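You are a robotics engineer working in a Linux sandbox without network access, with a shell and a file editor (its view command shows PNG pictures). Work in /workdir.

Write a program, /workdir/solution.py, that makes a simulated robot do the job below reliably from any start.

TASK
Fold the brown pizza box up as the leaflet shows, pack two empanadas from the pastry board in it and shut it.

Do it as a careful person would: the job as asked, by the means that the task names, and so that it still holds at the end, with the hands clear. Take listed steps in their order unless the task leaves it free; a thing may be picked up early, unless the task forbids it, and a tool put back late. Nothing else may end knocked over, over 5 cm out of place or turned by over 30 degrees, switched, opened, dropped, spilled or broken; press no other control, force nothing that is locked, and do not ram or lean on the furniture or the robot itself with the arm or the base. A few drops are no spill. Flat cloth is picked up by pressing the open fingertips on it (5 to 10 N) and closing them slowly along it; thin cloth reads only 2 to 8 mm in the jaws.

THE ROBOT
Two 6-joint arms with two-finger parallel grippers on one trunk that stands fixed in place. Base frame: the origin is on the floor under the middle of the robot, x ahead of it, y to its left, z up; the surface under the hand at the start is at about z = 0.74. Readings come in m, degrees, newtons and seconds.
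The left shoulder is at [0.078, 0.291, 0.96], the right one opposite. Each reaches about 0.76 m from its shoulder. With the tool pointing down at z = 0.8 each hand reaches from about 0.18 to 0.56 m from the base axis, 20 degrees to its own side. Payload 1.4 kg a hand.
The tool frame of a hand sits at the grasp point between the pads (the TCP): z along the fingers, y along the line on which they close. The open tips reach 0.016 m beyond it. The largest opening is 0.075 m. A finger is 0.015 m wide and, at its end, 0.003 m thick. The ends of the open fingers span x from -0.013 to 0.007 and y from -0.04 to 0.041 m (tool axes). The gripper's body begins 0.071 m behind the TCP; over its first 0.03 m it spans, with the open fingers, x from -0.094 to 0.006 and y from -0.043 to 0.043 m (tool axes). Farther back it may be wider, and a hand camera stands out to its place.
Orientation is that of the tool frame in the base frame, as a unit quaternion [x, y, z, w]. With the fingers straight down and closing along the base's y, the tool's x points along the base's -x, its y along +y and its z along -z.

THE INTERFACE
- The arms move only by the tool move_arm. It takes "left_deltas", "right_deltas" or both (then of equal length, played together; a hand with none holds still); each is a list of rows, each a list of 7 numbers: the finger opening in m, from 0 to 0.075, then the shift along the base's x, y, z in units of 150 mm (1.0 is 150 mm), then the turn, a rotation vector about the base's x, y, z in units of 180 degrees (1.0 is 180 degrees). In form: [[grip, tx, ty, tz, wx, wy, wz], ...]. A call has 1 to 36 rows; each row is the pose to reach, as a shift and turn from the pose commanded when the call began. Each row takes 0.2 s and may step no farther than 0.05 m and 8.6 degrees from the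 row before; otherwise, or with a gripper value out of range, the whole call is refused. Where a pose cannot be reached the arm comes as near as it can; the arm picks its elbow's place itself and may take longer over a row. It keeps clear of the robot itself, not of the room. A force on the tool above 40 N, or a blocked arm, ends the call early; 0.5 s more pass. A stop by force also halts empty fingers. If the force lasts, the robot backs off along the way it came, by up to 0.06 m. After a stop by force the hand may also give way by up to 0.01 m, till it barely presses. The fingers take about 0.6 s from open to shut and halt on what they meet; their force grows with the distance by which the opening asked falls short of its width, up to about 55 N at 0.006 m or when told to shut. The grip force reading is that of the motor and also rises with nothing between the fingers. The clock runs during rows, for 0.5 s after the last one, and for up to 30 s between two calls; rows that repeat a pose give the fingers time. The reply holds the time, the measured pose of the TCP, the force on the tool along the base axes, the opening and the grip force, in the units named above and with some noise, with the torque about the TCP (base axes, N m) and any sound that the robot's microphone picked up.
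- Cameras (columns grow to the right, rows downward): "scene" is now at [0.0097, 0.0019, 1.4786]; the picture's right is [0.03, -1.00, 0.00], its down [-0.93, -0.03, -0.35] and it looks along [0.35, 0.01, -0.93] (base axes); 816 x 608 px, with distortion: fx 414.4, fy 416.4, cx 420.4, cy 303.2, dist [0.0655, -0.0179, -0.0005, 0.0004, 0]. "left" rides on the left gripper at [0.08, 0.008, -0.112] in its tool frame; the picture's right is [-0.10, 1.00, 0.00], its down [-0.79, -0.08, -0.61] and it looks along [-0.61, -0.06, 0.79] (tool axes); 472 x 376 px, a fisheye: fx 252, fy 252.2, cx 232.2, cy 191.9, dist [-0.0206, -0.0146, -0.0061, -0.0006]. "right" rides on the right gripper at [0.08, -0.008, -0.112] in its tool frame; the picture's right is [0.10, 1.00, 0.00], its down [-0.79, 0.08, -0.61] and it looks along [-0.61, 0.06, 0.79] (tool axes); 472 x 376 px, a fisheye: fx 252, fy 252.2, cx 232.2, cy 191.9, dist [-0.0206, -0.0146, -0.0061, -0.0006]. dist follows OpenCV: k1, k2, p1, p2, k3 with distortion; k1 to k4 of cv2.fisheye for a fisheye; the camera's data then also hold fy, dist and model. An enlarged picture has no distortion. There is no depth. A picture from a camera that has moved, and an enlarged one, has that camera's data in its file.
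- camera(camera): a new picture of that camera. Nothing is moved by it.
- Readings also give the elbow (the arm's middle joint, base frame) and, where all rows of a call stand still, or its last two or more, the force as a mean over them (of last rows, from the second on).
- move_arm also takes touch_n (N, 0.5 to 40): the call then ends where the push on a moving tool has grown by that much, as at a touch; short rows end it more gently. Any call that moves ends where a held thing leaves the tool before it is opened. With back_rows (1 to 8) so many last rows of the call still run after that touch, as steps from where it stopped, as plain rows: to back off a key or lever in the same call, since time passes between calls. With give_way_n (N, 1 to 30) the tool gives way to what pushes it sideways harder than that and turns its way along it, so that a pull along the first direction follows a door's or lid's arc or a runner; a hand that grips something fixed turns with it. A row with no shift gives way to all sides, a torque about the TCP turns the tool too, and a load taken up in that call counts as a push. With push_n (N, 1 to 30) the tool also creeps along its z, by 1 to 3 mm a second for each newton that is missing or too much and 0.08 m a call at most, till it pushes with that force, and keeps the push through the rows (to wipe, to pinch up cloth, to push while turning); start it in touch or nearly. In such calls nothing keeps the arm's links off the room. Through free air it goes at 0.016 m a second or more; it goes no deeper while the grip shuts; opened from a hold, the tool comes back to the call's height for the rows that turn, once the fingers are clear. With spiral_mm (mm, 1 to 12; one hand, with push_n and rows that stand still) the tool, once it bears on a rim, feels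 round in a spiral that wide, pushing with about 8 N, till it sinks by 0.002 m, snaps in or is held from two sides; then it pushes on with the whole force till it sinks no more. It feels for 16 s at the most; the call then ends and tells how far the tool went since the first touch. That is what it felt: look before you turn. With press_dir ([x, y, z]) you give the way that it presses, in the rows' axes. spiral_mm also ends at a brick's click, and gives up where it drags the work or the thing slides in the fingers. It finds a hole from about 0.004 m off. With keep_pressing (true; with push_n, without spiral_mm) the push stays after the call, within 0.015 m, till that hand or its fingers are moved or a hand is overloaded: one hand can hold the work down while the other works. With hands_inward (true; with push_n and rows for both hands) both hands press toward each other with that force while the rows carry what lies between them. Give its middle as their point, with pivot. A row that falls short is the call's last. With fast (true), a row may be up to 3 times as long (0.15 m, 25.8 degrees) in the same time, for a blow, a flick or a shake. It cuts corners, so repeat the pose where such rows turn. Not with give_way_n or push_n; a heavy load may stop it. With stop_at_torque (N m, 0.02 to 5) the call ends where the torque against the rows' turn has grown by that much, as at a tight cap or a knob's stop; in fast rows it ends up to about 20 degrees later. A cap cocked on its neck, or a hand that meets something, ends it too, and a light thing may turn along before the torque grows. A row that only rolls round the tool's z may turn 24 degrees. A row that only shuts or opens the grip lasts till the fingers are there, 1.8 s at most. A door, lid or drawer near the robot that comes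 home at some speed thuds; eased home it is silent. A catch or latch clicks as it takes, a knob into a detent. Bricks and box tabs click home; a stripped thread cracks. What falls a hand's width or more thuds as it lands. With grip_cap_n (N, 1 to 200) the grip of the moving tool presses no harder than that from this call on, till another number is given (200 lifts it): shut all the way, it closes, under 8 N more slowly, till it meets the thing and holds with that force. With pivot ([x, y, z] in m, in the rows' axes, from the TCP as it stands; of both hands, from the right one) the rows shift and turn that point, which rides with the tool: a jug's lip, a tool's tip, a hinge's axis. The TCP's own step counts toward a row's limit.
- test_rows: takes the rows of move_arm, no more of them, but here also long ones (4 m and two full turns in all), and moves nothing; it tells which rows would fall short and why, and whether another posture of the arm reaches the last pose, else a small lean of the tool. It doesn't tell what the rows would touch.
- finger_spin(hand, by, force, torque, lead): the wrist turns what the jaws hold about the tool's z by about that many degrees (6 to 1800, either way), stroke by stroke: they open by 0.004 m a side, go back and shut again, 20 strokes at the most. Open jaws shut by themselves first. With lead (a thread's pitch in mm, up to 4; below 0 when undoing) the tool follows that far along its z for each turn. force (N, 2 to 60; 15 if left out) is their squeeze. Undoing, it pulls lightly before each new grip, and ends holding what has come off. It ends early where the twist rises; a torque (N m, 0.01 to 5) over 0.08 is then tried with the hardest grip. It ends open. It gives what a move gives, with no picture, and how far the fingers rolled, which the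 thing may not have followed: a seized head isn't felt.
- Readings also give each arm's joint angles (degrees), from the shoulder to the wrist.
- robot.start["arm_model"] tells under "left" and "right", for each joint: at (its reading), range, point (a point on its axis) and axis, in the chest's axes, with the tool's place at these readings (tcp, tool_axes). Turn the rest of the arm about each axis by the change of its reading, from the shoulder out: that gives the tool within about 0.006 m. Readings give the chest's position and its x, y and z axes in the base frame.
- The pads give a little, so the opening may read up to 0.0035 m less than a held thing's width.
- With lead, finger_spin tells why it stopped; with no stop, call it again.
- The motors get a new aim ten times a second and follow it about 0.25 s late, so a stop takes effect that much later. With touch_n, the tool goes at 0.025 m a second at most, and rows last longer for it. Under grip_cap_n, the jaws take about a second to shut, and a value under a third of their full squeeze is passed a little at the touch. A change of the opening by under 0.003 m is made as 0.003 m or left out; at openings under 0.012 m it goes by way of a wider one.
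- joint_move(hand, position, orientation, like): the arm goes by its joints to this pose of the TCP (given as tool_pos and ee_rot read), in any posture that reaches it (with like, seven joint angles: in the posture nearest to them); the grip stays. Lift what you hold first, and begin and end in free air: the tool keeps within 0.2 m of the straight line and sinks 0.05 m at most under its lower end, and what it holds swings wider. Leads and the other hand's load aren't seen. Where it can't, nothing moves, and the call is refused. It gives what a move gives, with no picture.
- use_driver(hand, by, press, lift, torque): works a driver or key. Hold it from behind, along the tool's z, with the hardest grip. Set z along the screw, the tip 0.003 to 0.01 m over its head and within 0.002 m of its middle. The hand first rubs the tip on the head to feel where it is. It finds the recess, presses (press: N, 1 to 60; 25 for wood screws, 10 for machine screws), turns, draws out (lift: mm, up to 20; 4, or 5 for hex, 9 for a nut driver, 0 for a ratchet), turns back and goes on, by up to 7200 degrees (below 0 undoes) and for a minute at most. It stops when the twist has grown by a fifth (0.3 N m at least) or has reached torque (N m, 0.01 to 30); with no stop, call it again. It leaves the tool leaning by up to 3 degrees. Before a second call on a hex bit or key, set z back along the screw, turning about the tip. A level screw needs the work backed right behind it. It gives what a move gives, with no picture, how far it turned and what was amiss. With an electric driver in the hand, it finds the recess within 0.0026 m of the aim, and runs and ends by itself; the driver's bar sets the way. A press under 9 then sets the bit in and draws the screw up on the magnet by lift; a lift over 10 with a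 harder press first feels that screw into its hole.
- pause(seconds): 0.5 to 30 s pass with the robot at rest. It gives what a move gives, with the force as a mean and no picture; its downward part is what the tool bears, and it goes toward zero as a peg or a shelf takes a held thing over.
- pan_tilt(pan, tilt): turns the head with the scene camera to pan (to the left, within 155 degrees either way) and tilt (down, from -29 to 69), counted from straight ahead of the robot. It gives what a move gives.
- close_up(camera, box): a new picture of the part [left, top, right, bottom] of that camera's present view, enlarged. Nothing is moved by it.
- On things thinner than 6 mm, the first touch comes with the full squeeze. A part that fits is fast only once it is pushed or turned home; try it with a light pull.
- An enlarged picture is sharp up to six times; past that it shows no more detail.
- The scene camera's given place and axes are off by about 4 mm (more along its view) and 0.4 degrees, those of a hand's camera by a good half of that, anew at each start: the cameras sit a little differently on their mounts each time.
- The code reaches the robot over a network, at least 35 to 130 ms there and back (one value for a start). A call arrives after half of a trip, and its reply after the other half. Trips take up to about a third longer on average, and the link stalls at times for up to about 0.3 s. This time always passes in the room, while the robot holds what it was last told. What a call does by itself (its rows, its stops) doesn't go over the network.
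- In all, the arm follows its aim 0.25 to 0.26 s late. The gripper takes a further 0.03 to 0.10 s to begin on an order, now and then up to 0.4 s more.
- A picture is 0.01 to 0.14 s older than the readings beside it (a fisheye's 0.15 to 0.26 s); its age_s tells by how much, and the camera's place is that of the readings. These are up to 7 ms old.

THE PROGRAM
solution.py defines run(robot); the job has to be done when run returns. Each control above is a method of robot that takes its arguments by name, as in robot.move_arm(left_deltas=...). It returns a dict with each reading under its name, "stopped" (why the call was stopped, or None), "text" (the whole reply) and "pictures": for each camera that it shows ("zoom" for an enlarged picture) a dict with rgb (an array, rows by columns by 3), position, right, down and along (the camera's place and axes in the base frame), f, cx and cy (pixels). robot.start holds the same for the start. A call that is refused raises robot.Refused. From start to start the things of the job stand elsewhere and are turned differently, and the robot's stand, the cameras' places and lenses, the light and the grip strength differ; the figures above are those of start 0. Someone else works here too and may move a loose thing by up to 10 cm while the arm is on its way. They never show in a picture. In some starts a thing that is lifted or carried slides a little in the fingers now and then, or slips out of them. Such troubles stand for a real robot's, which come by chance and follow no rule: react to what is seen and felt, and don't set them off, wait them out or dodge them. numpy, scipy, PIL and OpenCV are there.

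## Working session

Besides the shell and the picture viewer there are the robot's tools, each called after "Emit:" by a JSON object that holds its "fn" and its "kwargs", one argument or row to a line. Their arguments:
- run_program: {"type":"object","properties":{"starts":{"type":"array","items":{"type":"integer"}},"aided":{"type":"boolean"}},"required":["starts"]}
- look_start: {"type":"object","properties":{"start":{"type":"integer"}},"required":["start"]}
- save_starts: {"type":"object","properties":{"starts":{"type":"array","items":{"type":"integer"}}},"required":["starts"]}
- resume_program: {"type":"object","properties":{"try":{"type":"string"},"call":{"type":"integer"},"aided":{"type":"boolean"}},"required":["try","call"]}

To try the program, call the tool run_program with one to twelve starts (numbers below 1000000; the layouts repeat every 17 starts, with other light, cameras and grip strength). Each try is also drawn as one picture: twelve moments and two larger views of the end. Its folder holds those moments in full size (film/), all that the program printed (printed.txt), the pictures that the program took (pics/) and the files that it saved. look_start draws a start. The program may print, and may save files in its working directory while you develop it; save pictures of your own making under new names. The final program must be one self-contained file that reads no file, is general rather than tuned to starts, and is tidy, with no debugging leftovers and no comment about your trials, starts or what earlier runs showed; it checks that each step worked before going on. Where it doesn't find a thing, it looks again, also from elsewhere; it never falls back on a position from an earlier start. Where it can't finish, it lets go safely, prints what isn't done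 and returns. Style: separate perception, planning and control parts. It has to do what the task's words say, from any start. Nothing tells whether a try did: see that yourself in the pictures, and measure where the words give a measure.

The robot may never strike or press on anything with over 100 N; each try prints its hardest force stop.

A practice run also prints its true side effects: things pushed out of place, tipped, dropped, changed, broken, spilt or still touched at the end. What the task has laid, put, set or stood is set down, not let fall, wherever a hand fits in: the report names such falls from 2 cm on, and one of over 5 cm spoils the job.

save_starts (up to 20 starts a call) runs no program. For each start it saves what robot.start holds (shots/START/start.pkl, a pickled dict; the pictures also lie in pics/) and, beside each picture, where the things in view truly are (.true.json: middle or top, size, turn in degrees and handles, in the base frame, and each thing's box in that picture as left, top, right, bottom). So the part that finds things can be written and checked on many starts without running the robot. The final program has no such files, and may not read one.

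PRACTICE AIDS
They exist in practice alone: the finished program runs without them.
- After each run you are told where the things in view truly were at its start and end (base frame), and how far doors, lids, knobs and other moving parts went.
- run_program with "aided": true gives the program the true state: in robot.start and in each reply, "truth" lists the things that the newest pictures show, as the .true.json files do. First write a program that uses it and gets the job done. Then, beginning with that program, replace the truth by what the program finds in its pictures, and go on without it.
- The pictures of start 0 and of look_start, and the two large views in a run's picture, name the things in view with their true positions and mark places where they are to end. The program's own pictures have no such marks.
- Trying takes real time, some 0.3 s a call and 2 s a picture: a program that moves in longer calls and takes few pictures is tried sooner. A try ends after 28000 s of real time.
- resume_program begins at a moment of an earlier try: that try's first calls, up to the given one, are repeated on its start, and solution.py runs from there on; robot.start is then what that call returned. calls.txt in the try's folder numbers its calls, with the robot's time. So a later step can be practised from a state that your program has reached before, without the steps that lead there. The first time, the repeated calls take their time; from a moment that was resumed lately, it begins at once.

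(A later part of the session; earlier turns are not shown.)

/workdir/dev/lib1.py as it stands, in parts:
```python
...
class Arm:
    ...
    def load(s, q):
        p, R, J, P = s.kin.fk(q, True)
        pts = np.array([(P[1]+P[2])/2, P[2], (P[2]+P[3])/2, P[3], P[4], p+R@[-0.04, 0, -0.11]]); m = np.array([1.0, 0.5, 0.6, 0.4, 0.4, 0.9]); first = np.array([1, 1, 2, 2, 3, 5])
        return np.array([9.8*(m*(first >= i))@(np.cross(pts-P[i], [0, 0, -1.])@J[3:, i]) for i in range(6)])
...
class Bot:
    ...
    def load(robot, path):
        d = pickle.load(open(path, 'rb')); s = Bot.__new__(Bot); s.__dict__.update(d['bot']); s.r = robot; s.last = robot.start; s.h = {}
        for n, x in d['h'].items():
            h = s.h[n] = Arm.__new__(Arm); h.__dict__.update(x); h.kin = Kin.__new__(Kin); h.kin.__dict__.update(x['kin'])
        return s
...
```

View /workdir/pics/s.png

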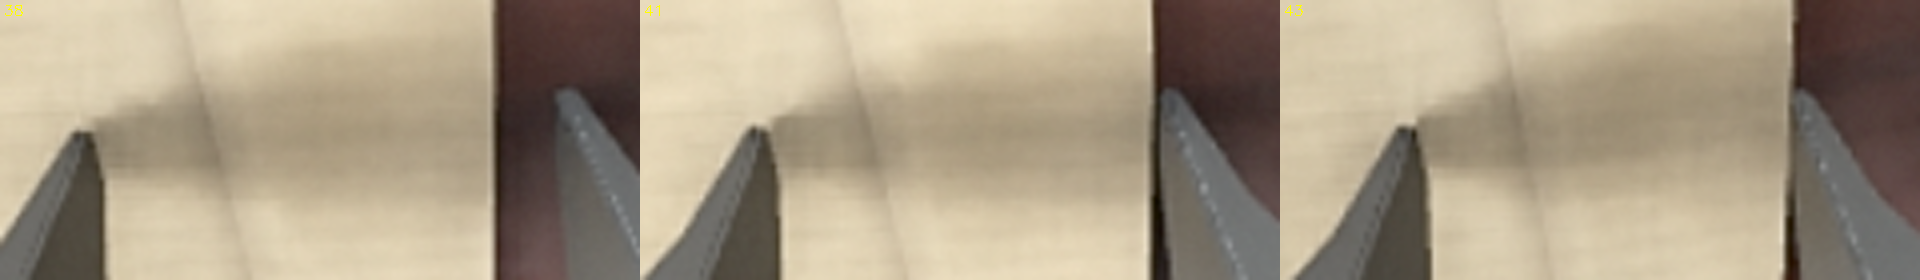

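```bash
cd /workdir; ls dev runs; wc -l dev/*.py
```

```text
dev:
an1.py
an2.py
an3.py
an4.py
an5.py
an6.py
cal1.py
calib.pkl
crop.py
dry.py
e1.py
e2.py
e3.py
e4.py
e5.py
flat.py
geom.py
kin.py
lib0.py
lib1.py
mk.sh
rect.py
sheet.py

runs:
002_start2
003_start16
004_start16
005_start16
005_start3
006_start16
006_start3
007_start16
008_start16
009_start16
010_start16
   37 dev/an1.py
   26 dev/an2.py
   13 dev/an3.py
   29 dev/an4.py
   30 dev/an5.py
   10 dev/an6.py
   38 dev/cal1.py
    8 dev/crop.py
   20 dev/dry.py
   13 dev/e1.py
   19 dev/e2.py
   15 dev/e3.py
   20 dev/e4.py
   15 dev/e5.py
   45 dev/flat.py
   20 dev/geom.py
   28 dev/kin.py
   88 dev/lib0.py
  177 dev/lib1.py
   23 dev/rect.py
   20 dev/sheet.py
  694 total
```

```bash
cd /workdir; cat dev/lib1.py; cat dev/flat.py; cat dev/cal1.py; cat dev/e5.py; cat dev/mk.sh
```

```text
import numpy as np, pickle, cv2, time
from scipy.spatial.transform import Rotation as Rot
from scipy.optimize import least_squares
np.set_printoptions(precision=1, suppress=True, linewidth=170)
_LOG = []
def log(*a):
    with open('log.txt', 'a') as f: print(*a, file=f)
DOWN = np.diag([-1., 1., -1.]); MM = 1e-3; TABLE = 0.740; CARD = 0.003
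J6 = [0, 1, 3, 4, 5, 6]
def rodr(a, t):
    K = np.array([[0, -a[2], a[1]], [a[2], 0, -a[0]], [-a[1], a[0], 0]]); return np.eye(3)+np.sin(t)*K+(1-np.cos(t))*(K@K)
def rot(axis, deg):
    a = np.asarray({'x': (1, 0, 0), 'y': (0, 1, 0), 'z': (0, 0, 1)}[axis] if isinstance(axis, str) else axis, float)
    return rodr(a/np.linalg.norm(a), np.radians(deg))
def rvec(R): return Rot.from_matrix(R).as_rotvec()
def rexp(v):
    n = np.linalg.norm(v); return np.eye(3) if n < 1e-12 else rodr(v/n, n)
def project(c, P):
    d = np.asarray(P)-np.asarray(c['position']); x = d@np.asarray(c['right']); y = d@np.asarray(c['down']); z = d@np.asarray(c['along'])
    m = c.get('model')
    if m == 'fisheye':
        r = np.hypot(x, y)+1e-12; t = np.minimum(np.arctan2(r, z), 1.35); k = c['dist']; td = t*(1+k[0]*t**2+k[1]*t**4+k[2]*t**6+k[3]*t**8); a, b = x/r*td, y/r*td
    else:
        a, b = x/z, y/z
        if m == 'radial':
            k = c['dist']; r2 = a*a+b*b; f = 1+k[0]*r2+k[1]*r2**2+k[4]*r2**3
            a, b = a*f+2*k[2]*a*b+k[3]*(r2+2*a*a), b*f+k[2]*(r2+2*b*b)+2*k[3]*a*b
    return c['cx']+c['f']*a, c['cy']+c.get('fy', c['f'])*b
class Kin:
    def __init__(s, start, name):
        m = start['arm_model'][name]; o = np.array(start['chest position']); A = np.array(start['chest axes']).T
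        s.at = np.radians(np.array(m['at'])[J6]); s.lim = np.radians(np.array(m['range'])[J6])
        s.pt = np.array(m['point'])[J6]@A.T+o; ax = np.array(m['axis'])[J6]@A.T; s.ax = ax/np.linalg.norm(ax, axis=1)[:, None]
        s.p0 = A@np.array(m['tcp'])+o; s.R0 = Rot.from_matrix(A@np.array(m['tool_axes']).T).as_matrix()
    def fk(s, q, full=False):
        R = np.eye(3); t = np.zeros(3); P = []; A = []
        for i in range(6):
            P.append(R@s.pt[i]+t); A.append(R@s.ax[i])
            Q = rodr(s.ax[i], q[i]-s.at[i]); t = t+R@(s.pt[i]-Q@s.pt[i]); R = R@Q
        p = R@s.p0+t; R = R@s.R0
        if not full: return p, R
        P = np.array(P); A = np.array(A)
        return p, R, np.vstack([np.cross(A, p-P).T, A.T]), P
    def ik(s, p, R, q=None, lim=None):
        q = (s.at if q is None else q).copy(); lim = s.lim if lim is None else lim
        for it in range(80):
            p1, R1, J, _ = s.fk(q, True); e = np.r_[p-p1, 0.2*rvec(R@R1.T)]; J[3:] *= 0.2
            if np.linalg.norm(e) < 3e-5: return q, True
            d = np.linalg.solve(J.T@J+2e-5*np.eye(6), J.T@e); d *= min(1, 0.3/np.abs(d).max())
            q1 = np.clip(q+d, lim[:, 0], lim[:, 1])
            if np.abs(q1-q).max() < 1e-5: break
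            q = q1
        return q, False
LAG = np.radians([.42, .9, 1.0, .9, .95, .95]); SAG = np.radians([0, .1, .15, .1, 0, 0]); PLAY = np.radians([.2, .05, .05, .25, .25, .7])
class Unreachable(Exception): pass
class Arm:
    def __init__(s, name, r):
        s.name = name; s.kin = Kin(r, name); s.off = np.zeros(6); s.mount = np.zeros(3); s.side = np.zeros(6); s.read(r)
        s.cp, s.cR, s.g = s.p.copy(), s.R.copy(), min(0.075, s.open); s.qd = s.q.copy(); s.obs = []; s.extra = np.zeros((2, 6))
    def read(s, r):
        n = s.name
        s.p = np.array(r[n+'_tool_pos']); s.R = Rot.from_quat(r[n+'_ee_rot']).as_matrix()
        s.f = np.array(r.get(n+'_mean force', r[n+'_contact_force'])); s.open = r[n+'_opening']; s.gf = r[n+'_grip_force']
        s.q = s.kin.ik(s.p, s.R, np.radians(np.array(r[n+'_joint angles'])[J6]), s.kin.lim+[-.2, .2])[0]
    def link(s): return s.q+s.off-PLAY*s.side
    def pose(s): return s.kin.fk(s.link())
    def goal(s): return s.kin.fk(s.qd)
    def solve(s, p, R, q):
        q, ok = s.kin.ik(p, R, q, s.kin.lim+s.off[:, None]+np.radians([2.5, -2.5]))
        if not ok: raise Unreachable(f'{s.name} {p*1000} {np.degrees(q)}')
        return q
    def path(s, wps, v, w):
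        out = []; (p, R), g, q = s.goal(), s.g, s.qd
        for i, wp in enumerate(wps):
            wp = list(wp)+[None]*(4-len(wp))
            p1 = p if wp[0] is None else np.asarray(wp[0], float); R1 = R if wp[1] is None else wp[1]; g1 = g if wp[2] is None else wp[2]
            rv = rvec(R1@R.T)
            n = wp[3] or max(1, int(np.ceil(max(np.linalg.norm(p1-p)/(v*0.2), np.degrees(np.linalg.norm(rv))/(w*0.2))-1e-6)))
            ts = np.arange(1, n+1)/n
            if i == len(wps)-1 and not wp[3] and max(np.linalg.norm(p1-p)/0.008, np.linalg.norm(rv)/0.03) > n: ts = np.r_[ts[:-1], 1-np.array([.45, .12, 0])/n]
            for t in ts:
                q = s.solve(p+(p1-p)*t, rexp(rv*t)@R, q); out.append((q, g+(g1-g)*t))
            p, R, g = p1, R1, g1
        return out
    def commands(s, path):
        out = []
        for q, g in path:
            s.side = np.clip(s.side+(q-s.qd)/np.radians(0.05), -1, 1); s.qd = q; s.g = g
            out.append((*s.kin.fk(q-s.off+(s.lag(q)+PLAY)*s.side-SAG), float(np.clip(g, 0, 0.075))))
        return out
    def load(s, q):
        p, R, J, P = s.kin.fk(q, True)
        pts = np.array([(P[1]+P[2])/2, P[2], (P[2]+P[3])/2, P[3], P[4], p+R@[-0.04, 0, -0.11]]); m = np.array([1.0, 0.5, 0.6, 0.4, 0.4, 0.9]); first = np.array([1, 1, 2, 2, 3, 5])
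        return np.array([9.8*(m*(first >= i))@(np.cross(pts-P[i], [0, 0, -1.])@J[3:, i]) for i in range(6)])
    def lag(s, q):
        ex = np.where(s.side > 0, s.extra[0], s.extra[1])
        return np.radians([.42, 0, 0, .6, .9, .95]+np.array([0, .17, .19, .5, .5, 0])*np.abs(s.load(q)))+ex
    def rows(s, cmds):
        rows = [[g]+((p-s.cp)/0.15).tolist()+(rvec(R@s.cR.T)/np.pi).tolist() for p, R, g in cmds]
        s.cp, s.cR = cmds[-1][:2]
        return rows
class Bot:
    def __init__(s, robot):
        s.r = robot; s.h = {n: Arm(n, robot.start) for n in ('left', 'right')}; s.n = 0; s.last = robot.start
        s.scene = {k: v for k, v in robot.start['pictures']['scene'].items() if k != 'rgb'}
    def __getstate__(s): return {k: v for k, v in s.__dict__.items() if k not in ('r', 'last')}
    def call(s, name, **k):
        r = getattr(s.r, name)(**k); s.n += 1; s.last = r
        if 'left_tool_pos' in r:
            for h in s.h.values(): h.read(r)
        for t in r.get('truth', []):
            if t['name'] == 'brown pizza box': s.tbox = t
        return r
    def move(s, left=None, right=None, v=0.15, w=25, **opt):
        ps = {n: s.h[n].path(x, v, w) for n, x in (('left', left), ('right', right)) if x is not None}
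        return s.play(ps, **opt)
    def play(s, ps, **opt):
        N = max(len(x) for x in ps.values())
        for x in ps.values(): x += [x[-1]]*(N-len(x))
        raw = {n: [(s.h[n].cp, s.h[n].cR, s.h[n].g)]+s.h[n].commands(x) for n, x in ps.items()}; cs = {n: [] for n in ps}
        for i in range(N):
            m = max(int(max(np.linalg.norm(x[i+1][0]-x[i][0])/0.048, np.degrees(np.linalg.norm(rvec(x[i+1][1]@x[i][1].T)))/8.3))+1 for x in raw.values())
            for n, x in raw.items():
                (p0, R0, g0), (p1, R1, g1) = x[i], x[i+1]
                cs[n] += [(p0+(p1-p0)*k/m, rexp(rvec(R1@R0.T)*k/m)@R0, g1) for k in range(1, m+1)]
        for a in range(0, len(cs[n]), 36):
            r = s.call('move_arm', **{n+'_deltas': s.h[n].rows(x[a:a+36]) for n, x in cs.items()}, **opt)
            if r['stopped'] or 'short' in r['text']:
                log('STOP', r['stopped'], [l for l in r['text'].split('\n') if 'short' in l])
                for n in ps:
                    h = s.h[n]; h.cp, h.cR = h.p.copy(), h.R.copy(); h.qd = h.link()
                return r
        for l in r['text'].split('\n'):
            if l.split(':')[0].split('_')[0].split(' ')[0] not in ('clock', 'left', 'right', 'chest', 'head'): log('TEXT', l)
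        return r
    def settle(s, name, tol=1.2, n=3):
        h = s.h[name]
        for it in range(n):
            e = h.qd-h.link(); (p, R), (pg, Rg) = h.pose(), h.goal()
            if it == 0:
                with open('fr.txt', 'a') as f: print(name, *np.r_[h.load(h.qd), h.side, np.degrees(h.lag(h.qd)+e*h.side)].round(3), file=f)
            if np.linalg.norm(p-pg) < tol*MM and np.linalg.norm(rvec(R@Rg.T)) < 0.012: break
            for j in range(6):
                if abs(e[j]) < np.radians([.08, .08, .1, .15, .15, .3][j]): continue
                if abs(h.side[j]) == 1: h.extra[int(h.side[j] < 0), j] = np.clip(h.extra[int(h.side[j] < 0), j]+0.8*e[j]*h.side[j], -0.012, 0.02)
                if e[j]*h.side[j] > 0 or abs(e[j]) > np.radians([.15, .15, .2, .3, .3, .6][j]): h.side[j] = np.sign(e[j])
            s.play({name: [(h.qd, h.g)]*2})
    def zoom(s, P, half=70):
        u, v = project(s.scene, np.asarray(P, float)); hx, hy = half, half*608/816
        u = np.clip(u, hx, 816-hx); v = np.clip(v, hy, 608-hy)
        return s.call('close_up', camera='scene', box=[int(u-hx), int(v-hy), int(u+hx), int(v+hy)])['pictures']['zoom']
    def look(s, cam):
        pic = s.call('camera', camera=cam)['pictures'][cam]
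        if cam == 'scene': s.scene = {k: v for k, v in pic.items() if k != 'rgb'}
        return pic
    def angles(s):
        t = {x['name'].replace('brown pizza box', 'B').strip(): x for x in s.last.get('truth', [])}
        return ' '.join(f"{''.join(w[0] for w in k[2:].split()).upper() if ' ' in k[2:] else k[2:]}={x['now']:.0f}" for k, x in sorted(t.items()) if 'now' in x and k[0] == 'B' and abs(x['now']) > 0.6) + (f" | box {t['B']['centre']} {t['B']['yaw']} tilt {t['B']['tilt']}" if 'B' in t else '')
    # box frame helpers (mm, z above the table)
    def W(s, u, v, z): return s.c+s.B@np.array([u, v, z])*MM
    def loc(s, P): return s.B.T@(P-s.c)/MM
    def aim(s, cam, lu=0, lv=0):
        t = np.hypot(lu, lv); return s.B@(rot((-lv, lu, 0), t) if t else np.eye(3))@rot('z', cam-180)@DOWN
    def at(s, uvz, R, g=0., finger=0, n=None):
        return (s.W(*uvz)-R@tip(g, finger), R, g, n)
    def rep(s, tag, name, finger=0):
        h = s.h[name]; p, R = h.pose(); pg, Rg = h.goal()
        log(f"{s.n} {tag} {name[0]} tip{s.loc(p+R@tip(h.open if finger else 0, finger))} goal{s.loc(pg+Rg@tip(h.g, finger))} dq{np.degrees(h.link()-h.qd)} f{s.B.T@h.f} o{h.open*1000:.1f} {s.angles()}")
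    def save(s, tag):
        pickle.dump(s, open(f'ck_{tag}.pkl', 'wb')) if False else pickle.dump(dict(bot={k: v for k, v in s.__getstate__().items() if k != 'h'}, h={n: {k: (v if k != 'kin' else v.__dict__) for k, v in h.__dict__.items()} for n, h in s.h.items()}), open(f'ck_{tag}.pkl', 'wb')); log('CHECKPOINT', tag, 'call', s.n)
    @staticmethod
    def load(robot, path):
        d = pickle.load(open(path, 'rb')); s = Bot.__new__(Bot); s.__dict__.update(d['bot']); s.r = robot; s.last = robot.start; s.h = {}
        for n, x in d['h'].items():
            h = s.h[n] = Arm.__new__(Arm); h.__dict__.update(x); h.kin = Kin.__new__(Kin); h.kin.__dict__.update(x['kin'])
        return s
def tip(g=0., finger=0): return np.array([0.0035, finger*g/2, 0.016])
HALF = [(0,-167.6),(27.1,-167.6),(29.2,-170.6),(60.4,-170.6),(62.3,-167.6),(75.9,-167.6),(79,-119.7),(83,-119.7),None,(84.3,-120),(84.3,-129.2),(112.6,-129.2),(122.4,-109.5),(122.4,-73.6),(124.7,-73.6),(124.7,73.6),(122.4,73.6),(122.4,103.4),(112.6,123.2),(84.3,123.2),None,(84.5,127.3),(91.3,131.3),(98.5,139.3),(105.5,149.8),(112,164.2),(112,241.5),(77.3,254.8),(77.3,262.5),(72.3,262.5),(60.4,296.3),(0,296.3)]
def outline_samples(step=4.):
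    P,N,E=[],[],[]
    for i,(a,b) in enumerate(zip(HALF[:-1],HALF[1:])):
        if a is None or b is None: continue
        a,b=np.array(a,float),np.array(b,float); L=np.linalg.norm(b-a)
        if L<7: continue
        t=(b-a)/L; n=np.array([t[1],-t[0]]); k=max(1,int((L-4)/step))
        for d in 2+(L-4)*(np.arange(k)+.5)/k:
            for s in (1,-1):
                p=a+t*d; P.append([s*p[0]/1000,p[1]/1000,0.0]); N.append([s*n[0],n[1],0]); E.append(i)
    return np.array(P),np.array(N),np.array(E)
def card_image(rgb):
    f=rgb.astype(np.float32)
    return np.sqrt(f[...,1]+4)
def sample(img,x,y): return cv2.remap(img,x.astype(np.float32),y.astype(np.float32),cv2.INTER_LINEAR,borderMode=cv2.BORDER_REPLICATE)
def find_edges(img,cam,P,N,reach):
    uv=np.stack(project(cam,P),1); e=1e-3
    t=np.stack(project(cam,P+e*np.cross([0,0,1.],N)),1)-uv; t/=np.linalg.norm(t,axis=1)[:,None]
    n=np.stack([t[:,1],-t[:,0]],1); n*=np.sign(((np.stack(project(cam,P+e*N),1)-uv)*n).sum(1))[:,None]
    s=np.arange(-reach-1,reach+1.01,.5)
    prof=sum(sample(img,uv[:,:1]+n[:,:1]*s+k*t[:,:1],uv[:,1:]+n[:,1:]*s+k*t[:,1:]) for k in (-1,0,1))/3
    g=prof[:,:-4]-prof[:,4:]; s=s[2:-2]
    j=np.clip(np.argmax(g*(1-0.3*np.abs(s)/reach),1),1,len(s)-2); i=np.arange(len(j))
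    a,b,c=g[i,j-1],g[i,j],g[i,j+1]; off=np.clip(0.5*(a-c)/np.minimum(a-2*b+c,-1e-6),-1,1)
    d=s[j]+0.5*off; H,W=img.shape
    ok=(b>0.8)&(uv[:,0]>4)&(uv[:,1]>4)&(uv[:,0]<W-5)&(uv[:,1]<H-5)&((P-cam['position'])@np.asarray(cam['along'])>0.02)
    return uv+n*d[:,None],n,ok,b
def fit_pose(rgb,cam,R,c,dof=6,reaches=(20,12,8,4,3,2),mask=None):
    """Pose (R,c) of the blank's top face in the frame of cam's given data."""
    img=cv2.GaussianBlur(card_image(rgb),(0,0),0.7); P0,N0,E=outline_samples()
    idx=[0,1,5] if dof==3 else list(range(6))
    for reach in reaches:
        q,n,ok,b=find_edges(img,cam,P0@R.T+c,N0@R.T,reach)
        if mask is not None: ok&=sample(mask.astype(np.float32),q[:,:1],q[:,1:])[:,0]<0.01
        for it in range(4):
            P=P0@R.T+c; res=((q-np.stack(project(cam,P),1))*n).sum(1); J=[]
            for k in idx:
                d=np.eye(3)[k] if k<3 else np.cross(np.eye(3)[k-3],P-c)
                J.append(((np.stack(project(cam,P+1e-5*d),1)-np.stack(project(cam,P),1))*n).sum(1)/1e-5)
            J=np.array(J).T; w=ok/(1+(res/max(0.4,reach/(3+2*it)))**2)**2
            x=np.zeros(6); x[idx]=np.linalg.solve((J.T*w)@J+np.eye(len(idx))*10,(J.T*w)@res)
            c=c+x[:3]; R=Rot.from_rotvec(x[3:]).as_matrix()@R
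    inl=ok&(np.abs(res)<1)
    return R,c,dict(n=int(inl.sum()),rms=float(np.sqrt(np.mean(res[inl]**2))),res=res,inl=inl,E=E,P=P,J=J)
def coarse(rgb,cam,R,c):
    img=cv2.GaussianBlur(card_image(rgb),(0,0),1.5); P0,N0,E=outline_samples(8); best=(-1e9,)
    o=np.asarray(cam['position']); P=P0@R.T+c; N=N0@R.T
    ui=np.stack(project(cam,P-0.004*N),1); uo=np.stack(project(cam,P+0.004*N),1); m=np.array([cam['cx'],cam['cy']])
    for a in np.arange(-8,8.1,2):
        M=rot('z',a)[:2,:2]
        for dx in range(-32,33,3):
            dy=np.arange(-32,33,3)[:,None]; A=(ui-m)@M.T+m; B=(uo-m)@M.T+m
            s=np.clip(sample(img,A[:,0]+dx+0*dy,A[:,1]+dy)-sample(img,B[:,0]+dx+0*dy,B[:,1]+dy),-1,2).sum(1)
            if s.max()>best[0]: best=(s.max(),a,dx,dy[s.argmax(),0])
    _,a,dx,dy=best
    Q=rexp(np.array(cam['along'])*np.radians(a)+np.array(cam['down'])*dx/cam['f']-np.array(cam['right'])*dy/cam['f'])
    return Q@R,o+Q@(c-o)
def observe(b,name):
    h=b.h[name]; cam=b.look(name); c0=b.W(0,0,3); R0=b.B
    R,c=coarse(cam['rgb'],cam,R0,c0); R,c,i=fit_pose(cam['rgb'],cam,R,c,6,(8,6,4,3,2))
    Q=R0@R.T; h.obs.append(dict(q=h.q.copy(),side=h.side.copy(),p=c0+Q@(h.p-c),R=Q@h.R,n=i['n']))
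def calibrate(h):
    pri=np.r_[[0.04]*6,[0.002]*3,[0.004]*3]
    def res(x):
        out=[]
        for o in h.obs:
            p,R=h.kin.fk(o['q']+x[:6]-PLAY*o['side']); p=p+R@x[6:9]; R=R@rexp(x[9:12])
            out.append(np.r_[(o['p']-p)*1000,np.degrees(rvec(o['R']@R.T))*3])
        return np.array(out)
    x=least_squares(lambda x:np.r_[res(x).ravel(),0.7*x/pri],np.zeros(12),x_scale=pri).x
    h.qd=h.qd+x[:6]-h.off; h.off=x[:6]; h.mount=x[6:9]
    log(h.name,'off',np.degrees(h.off),'mount',h.mount*1000,'rms',res(x).std(0),[o['n'] for o in h.obs])
PARK={'left':[0.3,0.45,0.95],'right':[0.3,-0.3,0.95]}
def begin(robot):
    b=Bot(robot); T={t['name']:t for t in robot.start['truth']}; t=T['brown pizza box']
    b.c=np.r_[t['centre'][:2],TABLE]; b.B=rot('z',t['yaw'])
    b.move(left=[(PARK['left'],DOWN)],right=[(PARK['right'],DOWN)])
    for name,poses in (('left',[((-20,40,90),90,0,20),((20,20,70),170,-10,0),((-40,0,70),240,0,0),((0,60,80),130,-20,10)]),('right',[((-20,-50,90),140,0,-25),((-10,-30,70),200,-15,-25),((-40,-60,70),290,-10,-20),((-20,-80,80),230,-20,-20)])):
        for uvz,cam,lu,lv in poses:
            b.move(**{name:[b.at(uvz,b.aim(cam,lu,lv),0.075)]}); b.settle(name,n=1); observe(b,name)
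        calibrate(b.h[name]); b.move(**{name:[(b.h[name].goal()[0]+[0,0,0.04],),(PARK[name],DOWN)]})
    return b
def run(robot):
    b=Bot.load(robot,'/workdir/runs/009_start16/ck_cal.pkl')
    R0=b.aim(90,0,10); fB=1 if (b.B.T@R0[:,1])[0]>0 else -1
    a=22; g=0.072; v=-10
    def tilt(t): return b.B@rot('y',-t)@b.B.T@R0
    b.move(left=[b.at((81.5-a,v,60),tilt(-2.7),g,-fB),b.at((81.5-a,v,10),tilt(-2.7),g,-fB)]); b.settle('left'); b.rep('settled','left',-fB)
    b.move(left=[b.at((81.5-a,v,-3),tilt(-2.7),g,-fB)],v=0.03); b.rep('down','left',-fB); b.rep('down','left',fB); b.look('left')
    b.save('down')
    g=0.060
    b.move(left=[b.at((81.5-a+5,v,-3),tilt(-2.7),g,-fB,4),(None,None,None,2)],grip_cap_n=200); b.look('left'); b.rep('shut','left',-fB); b.rep('shut','left',fB)
    for ph in (12,24,36,48):
        a=17-ph/8; x=a+43.2*np.cos(np.radians(ph)); z=43.2*np.sin(np.radians(ph)); g=np.hypot(x,z)*MM
        b.move(left=[b.at((81.5-a,v,-3),tilt(np.degrees(np.arctan2(z-2,x))),g,-fB,4)]); b.look('left'); b.rep(f'A{ph}','left',-fB); b.rep(f'B{ph}','left',fB)
    b.move(left=[b.at((81.5-a-8,v,8),b.h['left'].goal()[1],0.075,-fB,5)]); b.look('left'); b.rep(f'rel','left',-fB)
    b.call('pause',seconds=5); b.rep('5s','left',-fB)
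#!/bin/bash
cd /workdir; cat dev/lib1.py dev/flat.py dev/cal1.py "$@" > solution.py
```

```bash
cd /workdir; ls start0/pics shots/16 shots/16/pics runs/010_start16 runs/010_start16/pics; cat runs/010_start16/log.txt; cat dev/sheet.py dev/crop.py dev/dry.py dev/an6.py
```

```text
runs/010_start16:
calls.txt
ck_down.pkl
film
film.png
fr.txt
log.txt
pics
printed.txt
solution.py

runs/010_start16/pics:
038_left.json
038_left.png
041_left.json
041_left.png
043_left.json
043_left.png
045_left.json
045_left.png
047_left.json
047_left.png
050_left.json
050_left.png
052_left.json
052_left.png

shots/16:
pics
start.pkl

shots/16/pics:
000_left.json
000_left.png
000_left.true.json
000_right.json
000_right.png
000_right.true.json
000_scene.json
000_scene.png
000_scene.true.json

start0/pics:
000_left.json
000_left.png
000_right.json
000_right.png
000_scene.json
000_scene.png
27 settled l tip[60.3 -9.9 11.9] goal[ 59.5 -10.   10. ] dq[-0.1 -0.3 -0.   0.1 -0.2 -0.2] f[ 9.5 -3.  -2.4] o72.0  | box [0.387, 0.152, 0.741] -6.0 tilt 0
28 down l tip[60.3 -9.4  4.7] goal[ 59.5 -10.   -3. ] dq[-0.1 -0.9 -0.2  0.9 -0.2 -0.4] f[-1.9 -1.2  6.9] o72.0  | box [0.387, 0.152, 0.741] -6.0 tilt 0
28 down l tip[132.2  -9.7   1.5] goal[131.4 -10.   -6.4] dq[-0.1 -0.9 -0.2  0.9 -0.2 -0.4] f[-1.9 -1.2  6.9] o72.0  | box [0.387, 0.152, 0.741] -6.0 tilt 0
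CHECKPOINT down call 29
31 shut l tip[66.1 -9.3  5.1] goal[ 64.5 -10.   -3. ] dq[-0.2 -1.  -0.2  0.9 -0.3 -0.8] f[ 5.7 -1.3 -0.6] o60.4  | box [0.389, 0.151, 0.741] -6.0 tilt 0
31 shut l tip[126.5  -9.9   2.6] goal[124.4 -10.   -5.8] dq[-0.2 -1.  -0.2  0.9 -0.3 -0.8] f[ 5.7 -1.3 -0.6] o60.4  | box [0.389, 0.151, 0.741] -6.0 tilt 0
33 A12 l tip[66.8 -9.5  4.9] goal[ 66. -10.  -3.] dq[ 0.1 -0.8 -0.6  1.6  0.5  0.3] f[ 7.5 -0.9  0.6] o57.2  | box [0.39, 0.151, 0.741] -6.0 tilt 0
33 B12 l tip[123.6  -9.3  11.7] goal[124. -10.   4.] dq[ 0.1 -0.8 -0.6  1.6  0.5  0.3] f[ 7.5 -0.9  0.6] o57.2  | box [0.39, 0.151, 0.741] -6.0 tilt 0
35 A24 l tip[66.7 -9.7  4.9] goal[ 67.5 -10.   -3. ] dq[ 0.  -1.  -0.5  1.8  0.2  0.1] f[ 5.2 -1.2  0.8] o57.6  | box [0.39, 0.151, 0.741] -6.0 tilt 0
35 B24 l tip[122.1  -9.6  20.8] goal[121.5 -10.   12.7] dq[ 0.  -1.  -0.5  1.8  0.2  0.1] f[ 5.2 -1.2  0.8] o57.6  | box [0.39, 0.151, 0.741] -6.0 tilt 0
37 A36 l tip[68.7 -9.9  5.4] goal[ 69. -10.  -3.] dq[ 0.2 -1.3 -0.4  1.8  0.6  0.5] f[ 3.4 -1.6  3.2] o54.4  | box [0.392, 0.15, 0.742] -5.0 tilt 0
37 B36 l tip[117.5  -9.6  29.4] goal[117.3 -10.   20.8] dq[ 0.2 -1.3 -0.4  1.8  0.6  0.5] f[ 3.4 -1.6  3.2] o54.4  | box [0.392, 0.15, 0.742] -5.0 tilt 0
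39 A48 l tip[ 74.5 -11.9   5.8] goal[ 70.5 -10.   -3. ] dq[ 0.2 -1.1 -0.7  1.4  0.4 -0.1] f[ 3.3 -1.  -1.5] o51.2  | box [0.393, 0.15, 0.742] -5.0 tilt 0
39 B48 l tip[115.1 -12.1  37. ] goal[111.4 -10.   27.8] dq[ 0.2 -1.1 -0.7  1.4  0.4 -0.1] f[ 3.3 -1.  -1.5] o51.2  | box [0.393, 0.15, 0.742] -5.0 tilt 0
41 rel l tip[63.9 -8.8  8.8] goal[ 62.5 -10.    8. ] dq[ 0.2  0.1 -0.  -0.3  0.8 -0.6] f[ 1.2 -1.6 -4.1] o75.2  | box [0.392, 0.15, 0.742] -6.0 tilt 0
42 5s l tip[63.3 -8.5  8.5] goal[ 62.5 -10.    8. ] dq[ 0.1  0.  -0.  -0.1  0.6 -0.6] f[ 0.2 -1.5 -4.7] o75.2  | box [0.392, 0.15, 0.742] -6.0 tilt 0
import sys,glob,numpy as np
from PIL import Image,ImageDraw
# sheet.py run cols width [patterns...]
run=sorted(glob.glob(f'/workdir/runs/{sys.argv[1]}*'))[-1]; cols=int(sys.argv[2]); W=int(sys.argv[3])
fs=sorted(glob.glob(run+'/pics/*.png'))
fs=[f for f in fs if not f.split('/')[-1].startswith('000_')]
if len(sys.argv)>4:
    a=sys.argv[4:]
    if ':' in a[0]:
        lo,hi=a[0].split(':'); fs=[f for f in fs if int(lo or 0)<=int(f.split('/')[-1].split('_')[0])<=int(hi or 9999)]
        if len(a)>1: fs=[f for f in fs if any(x in f.split('/')[-1] for x in a[1:])]
    else: fs=[f for f in fs if any(x in f.split('/')[-1] for x in a)]
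H=int(W*0.75); rows=(len(fs)+cols-1)//cols
S=Image.new('RGB',(W*cols,H*rows))
for i,f in enumerate(fs):
    im=Image.open(f).convert('RGB')
    a=np.array(im).astype(float); g=min(2.0,235/np.percentile(a,99)); im=Image.fromarray((255*np.clip(a*max(g,1)/255,0,1)**0.85).astype('u1'))
    k=min(W/im.width,H/im.height); im=im.resize((int(im.width*k),int(im.height*k)),Image.LANCZOS)
    ImageDraw.Draw(im).text((3,3),f.split('/')[-1][:-4],fill='yellow'); S.paste(im,(i%cols*W,i//cols*H))
S.save('/workdir/pics/s.png'); print(len(fs),S.size)
import sys,glob,numpy as np,cv2
from PIL import Image
run=sorted(glob.glob(f'/workdir/runs/{sys.argv[1]}*'))[-1]; x0,y0,x1,y1,k,cols=map(int,sys.argv[2:8]); ims=[]
for n in sys.argv[8:]:
    f=glob.glob(f'{run}/pics/{int(n):03d}_*.png')[0]; a=np.array(Image.open(f).convert('RGB'))[y0:y1,x0:x1]
    a=(255*(a/255.)**0.7).astype('u1'); a=cv2.resize(a,None,fx=k,fy=k,interpolation=cv2.INTER_CUBIC); cv2.putText(a,n,(3,15),0,0.5,(255,255,0)); ims.append(a)
while len(ims)%cols: ims.append(ims[0]*0)
Image.fromarray(np.vstack([np.hstack(ims[i:i+cols]) for i in range(0,len(ims),cols)])).save('/workdir/pics/s.png')
import sys,pickle,json,os,numpy as np
st=int(sys.argv[1]); os.makedirs('/tmp/dry',exist_ok=True); src=open('/workdir/solution.py').read(); os.chdir('/tmp/dry'); open('log.txt','w')
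G={}; exec(compile(src,'solution.py','exec'),G); Rot=G['Rot']
start=pickle.load(open(f'/workdir/shots/{st}/start.pkl','rb')); start['truth']=json.load(open(f'/workdir/shots/{st}/pics/000_scene.true.json'))['things']
class Fake:
    Refused=Exception
    def __init__(s): s.start=start; s.t=0; s.n=0
    def reply(s,b):
        r=dict(start); r['text']=''
        for n,h in b.h.items():
            q=h.qd-h.off+G['PLAY']*h.side; p,R=h.kin.fk(q); r[n+'_tool_pos']=p; r[n+'_ee_rot']=Rot.from_matrix(R).as_quat(); r[n+'_joint angles']=np.insert(np.degrees(q),2,0); r[n+'_opening']=h.g
        r['pictures']=dict(start['pictures'],zoom=start['pictures']['scene']); return r
    def __getattr__(s,name):
        def f(**k):
            b=sys._getframe(1).f_locals['s']; s.n+=1
            if name=='move_arm': s.t+=0.6+0.2*len(k.get('left_deltas') or k['right_deltas'])
            return s.reply(b)
        return f
G['observe']=lambda *a,**k:None; G['calibrate']=lambda *a,**k:None; G['DRY']=True
f=Fake(); G['run'](f); print('dry ok',f.n,'calls',round(f.t),'s')
import sys,json,glob
for f in ('lib1','flat','cal1'): exec(open(f'dev/{f}.py').read())
from PIL import Image
run=sorted(glob.glob(f'runs/{sys.argv[1]}*'))[-1]
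CAM={'left':(np.array([0.08,0.008,-0.112]),np.array([[-0.10,1,0],[-0.79,-0.08,-0.61],[-0.61,-0.06,0.79]]))}
for n in sys.argv[2:]:
    f=glob.glob(f'{run}/pics/{int(n):03d}_*.png')[0]; cam=json.load(open(f[:-3]+'json')); rgb=np.array(Image.open(f).convert('RGB'))
    R,c=coarse(rgb,cam,rot('z',-6),np.array([0.39,0.151,0.743])); R,c,i=fit_pose(rgb,cam,R,c,6,(8,6,4,3,2))
    A=np.array([cam['right'],cam['down'],cam['along']]); Rt=Rot.from_matrix(A.T@CAM['left'][1]).as_matrix(); p=np.array(cam['position'])-Rt@(CAM['left'][0]+np.array([3,2.5,-2.5])*MM)
    print(n,i['n'],'mid tip',R.T@(p+Rt@tip()-c)*1000+[0,0,3],'y axis',np.round(R.T@Rt[:,1],3))
```

View /workdir/start0/pics/000_scene.png

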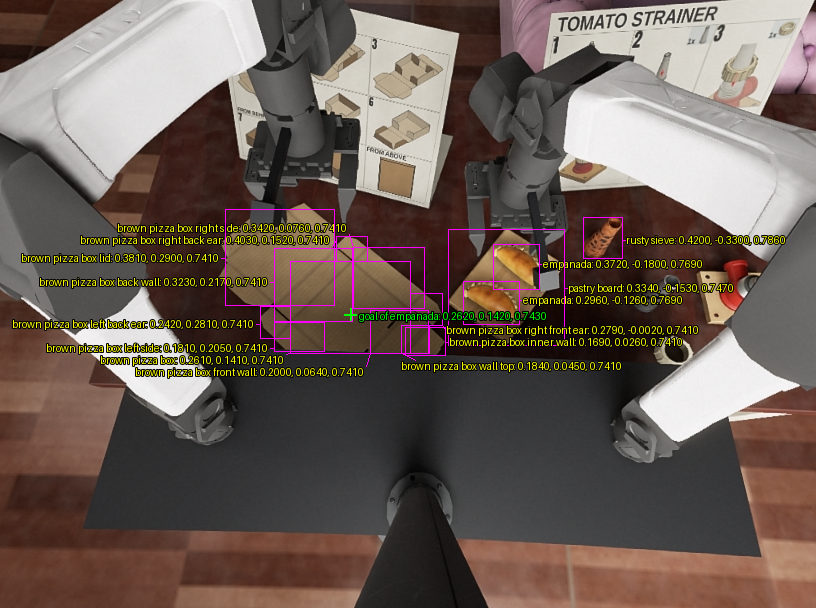

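```bash
cd /workdir; ls pics runs/002_start2/pics runs/003_start16/pics runs/004_start16/pics | head -80; python3 -c "
import json
d=json.load(open('shots/16/pics/000_scene.true.json'))
for t in d['things']: print(t)
print([k for k in d])
"
```

```text
pics:
leaf.png
leaf2.png
rect.png
s.png
sheet0.png
sheet1.png
sheet2.png
sheet3.png
sheet4.png
sheetall.png

runs/002_start2/pics:
000_left.json
000_left.png
000_right.json
000_right.png
000_scene.json
000_scene.png
001_zoom.json
001_zoom.png
002_zoom.json
002_zoom.png
003_zoom.json
003_zoom.png
004_zoom.json
004_zoom.png
005_zoom.json
005_zoom.png
006_zoom.json
006_zoom.png
007_zoom.json
007_zoom.png
008_zoom.json
008_zoom.png
009_zoom.json
009_zoom.png
010_zoom.json
010_zoom.png

runs/003_start16/pics:
000_left.json
000_left.png
000_right.json
000_right.png
000_scene.json
000_scene.png
003_scene.json
003_scene.png
005_zoom.json
005_zoom.png

runs/004_start16/pics:
000_left.json
000_left.png
000_right.json
000_right.png
000_scene.json
000_scene.png
005_zoom.json
005_zoom.png
007_zoom.json
007_zoom.png
008_right.json
008_right.png
011_zoom.json
011_zoom.png
013_zoom.json
013_zoom.png
014_right.json
014_right.png
{'name': 'brown pizza box', 'centre': [0.387, 0.152, 0.741], 'size': [0.163, 0.153, 0.003], 'yaw': -6.0, 'tilt': 0, 'foot_top_z': [0.74, 0.743], 'box': [304, 279, 365, 340]}
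{'name': 'empanada', 'centre': [0.333, -0.188, 0.769], 'size': [0.108, 0.051, 0.029], 'yaw': 117.0, 'tilt': 0, 'foot_top_z': [0.754, 0.783], 'box': [444, 285, 481, 314]}
{'name': 'brown pizza box inside', 'top': [0.387, 0.153, 0.743], 'size': [0.136, 0.116], 'yaw': -6.0}
{'name': 'empanada', 'centre': [0.41, -0.136, 0.769], 'size': [0.108, 0.051, 0.03], 'yaw': 129.0, 'tilt': 0, 'foot_top_z': [0.754, 0.784], 'box': [420, 262, 453, 292]}
{'name': 'pastry board', 'centre': [0.372, -0.162, 0.747], 'size': [0.135, 0.2, 0.014], 'yaw': 124.0, 'tilt': 0, 'foot_top_z': [0.74, 0.754], 'box': [409, 256, 497, 335]}
{'name': 'brown pizza box left side', 'centre': [0.285, 0.163, 0.741], 'moves': 'turns', 'axis': [0.11, 0.99, 0.0], 'pivot': [0.306, 0.16, 0.741], 'now': 0.0, 'shut_open': [90.0, 0.0], 'box': [303, 335, 364, 356]}
{'name': 'brown pizza box left front ear', 'centre': [0.274, 0.063, 0.741], 'handles': [[0.281, 0.041, 0.741]], 'moves': 'turns', 'axis': [-0.99, 0.11, 0.0], 'pivot': [0.276, 0.09, 0.741], 'now': -0.0, 'shut_open': [90.0, 0.0], 'box': [363, 335, 386, 351]}
{'name': 'brown pizza box front wall', 'centre': [0.377, 0.054, 0.741], 'moves': 'turns', 'axis': [-0.99, 0.11, 0.0], 'pivot': [0.379, 0.075, 0.741], 'now': -0.0, 'shut_open': [90.0, 0.0], 'box': [365, 278, 382, 336]}
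{'name': 'brown pizza box wall top', 'centre': [0.374, 0.029, 0.741], 'moves': 'turns', 'axis': [-0.99, 0.11, 0.0], 'pivot': [0.375, 0.033, 0.741], 'now': -0.0, 'shut_open': [90.0, 0.0], 'box': [381, 279, 385, 333]}
{'name': 'brown pizza box inner wall', 'centre': [0.372, 0.005, 0.741], 'handles': [[0.37, -0.008, 0.741]], 'moves': 'turns', 'axis': [-0.99, 0.11, 0.0], 'pivot': [0.374, 0.026, 0.741], 'now': 0.0, 'shut_open': [90.0, 0.0], 'box': [383, 279, 401, 333]}
{'name': 'brown pizza box left back ear', 'centre': [0.295, 0.26, 0.741], 'handles': [[0.306, 0.277, 0.741]], 'moves': 'turns', 'axis': [0.99, -0.11, 0.0], 'pivot': [0.292, 0.235, 0.741], 'now': 0.0, 'shut_open': [90.0, 0.0], 'box': [283, 341, 305, 356]}
{'name': 'brown pizza box back wall', 'centre': [0.398, 0.249, 0.741], 'moves': 'turns', 'axis': [0.99, -0.11, 0.0], 'pivot': [0.395, 0.228, 0.741], 'now': -0.0, 'shut_open': [90.0, 0.0], 'box': [286, 283, 309, 341]}
{'name': 'brown pizza box right side', 'centre': [0.49, 0.141, 0.741], 'moves': 'turns', 'axis': [-0.11, -0.99, 0.0], 'pivot': [0.468, 0.143, 0.741], 'now': 0.0, 'shut_open': [90.0, 0.0], 'box': [310, 266, 364, 283]}
{'name': 'brown pizza box right front ear', 'centre': [0.479, 0.041, 0.741], 'handles': [[0.473, 0.02, 0.741]], 'moves': 'turns', 'axis': [-0.99, 0.11, 0.0], 'pivot': [0.483, 0.068, 0.741], 'now': -0.0, 'shut_open': [90.0, 0.0], 'box': [364, 266, 384, 279]}
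{'name': 'brown pizza box right back ear', 'centre': [0.5, 0.238, 0.741], 'handles': [[0.498, 0.256, 0.741]], 'moves': 'turns', 'axis': [0.99, -0.11, 0.0], 'pivot': [0.498, 0.213, 0.741], 'now': 0.0, 'shut_open': [90.0, 0.0], 'box': [302, 270, 311, 282]}
{'name': 'brown pizza box left lid wing', 'centre': [0.315, 0.354, 0.741], 'handles': [[0.306, 0.365, 0.741]], 'moves': 'turns', 'axis': [0.11, 0.99, 0.0], 'pivot': [0.331, 0.35, 0.741], 'now': 0.0, 'shut_open': [90.0, 0.0], 'box': [230, 339, 284, 357]}
['time_s', 'things']
```

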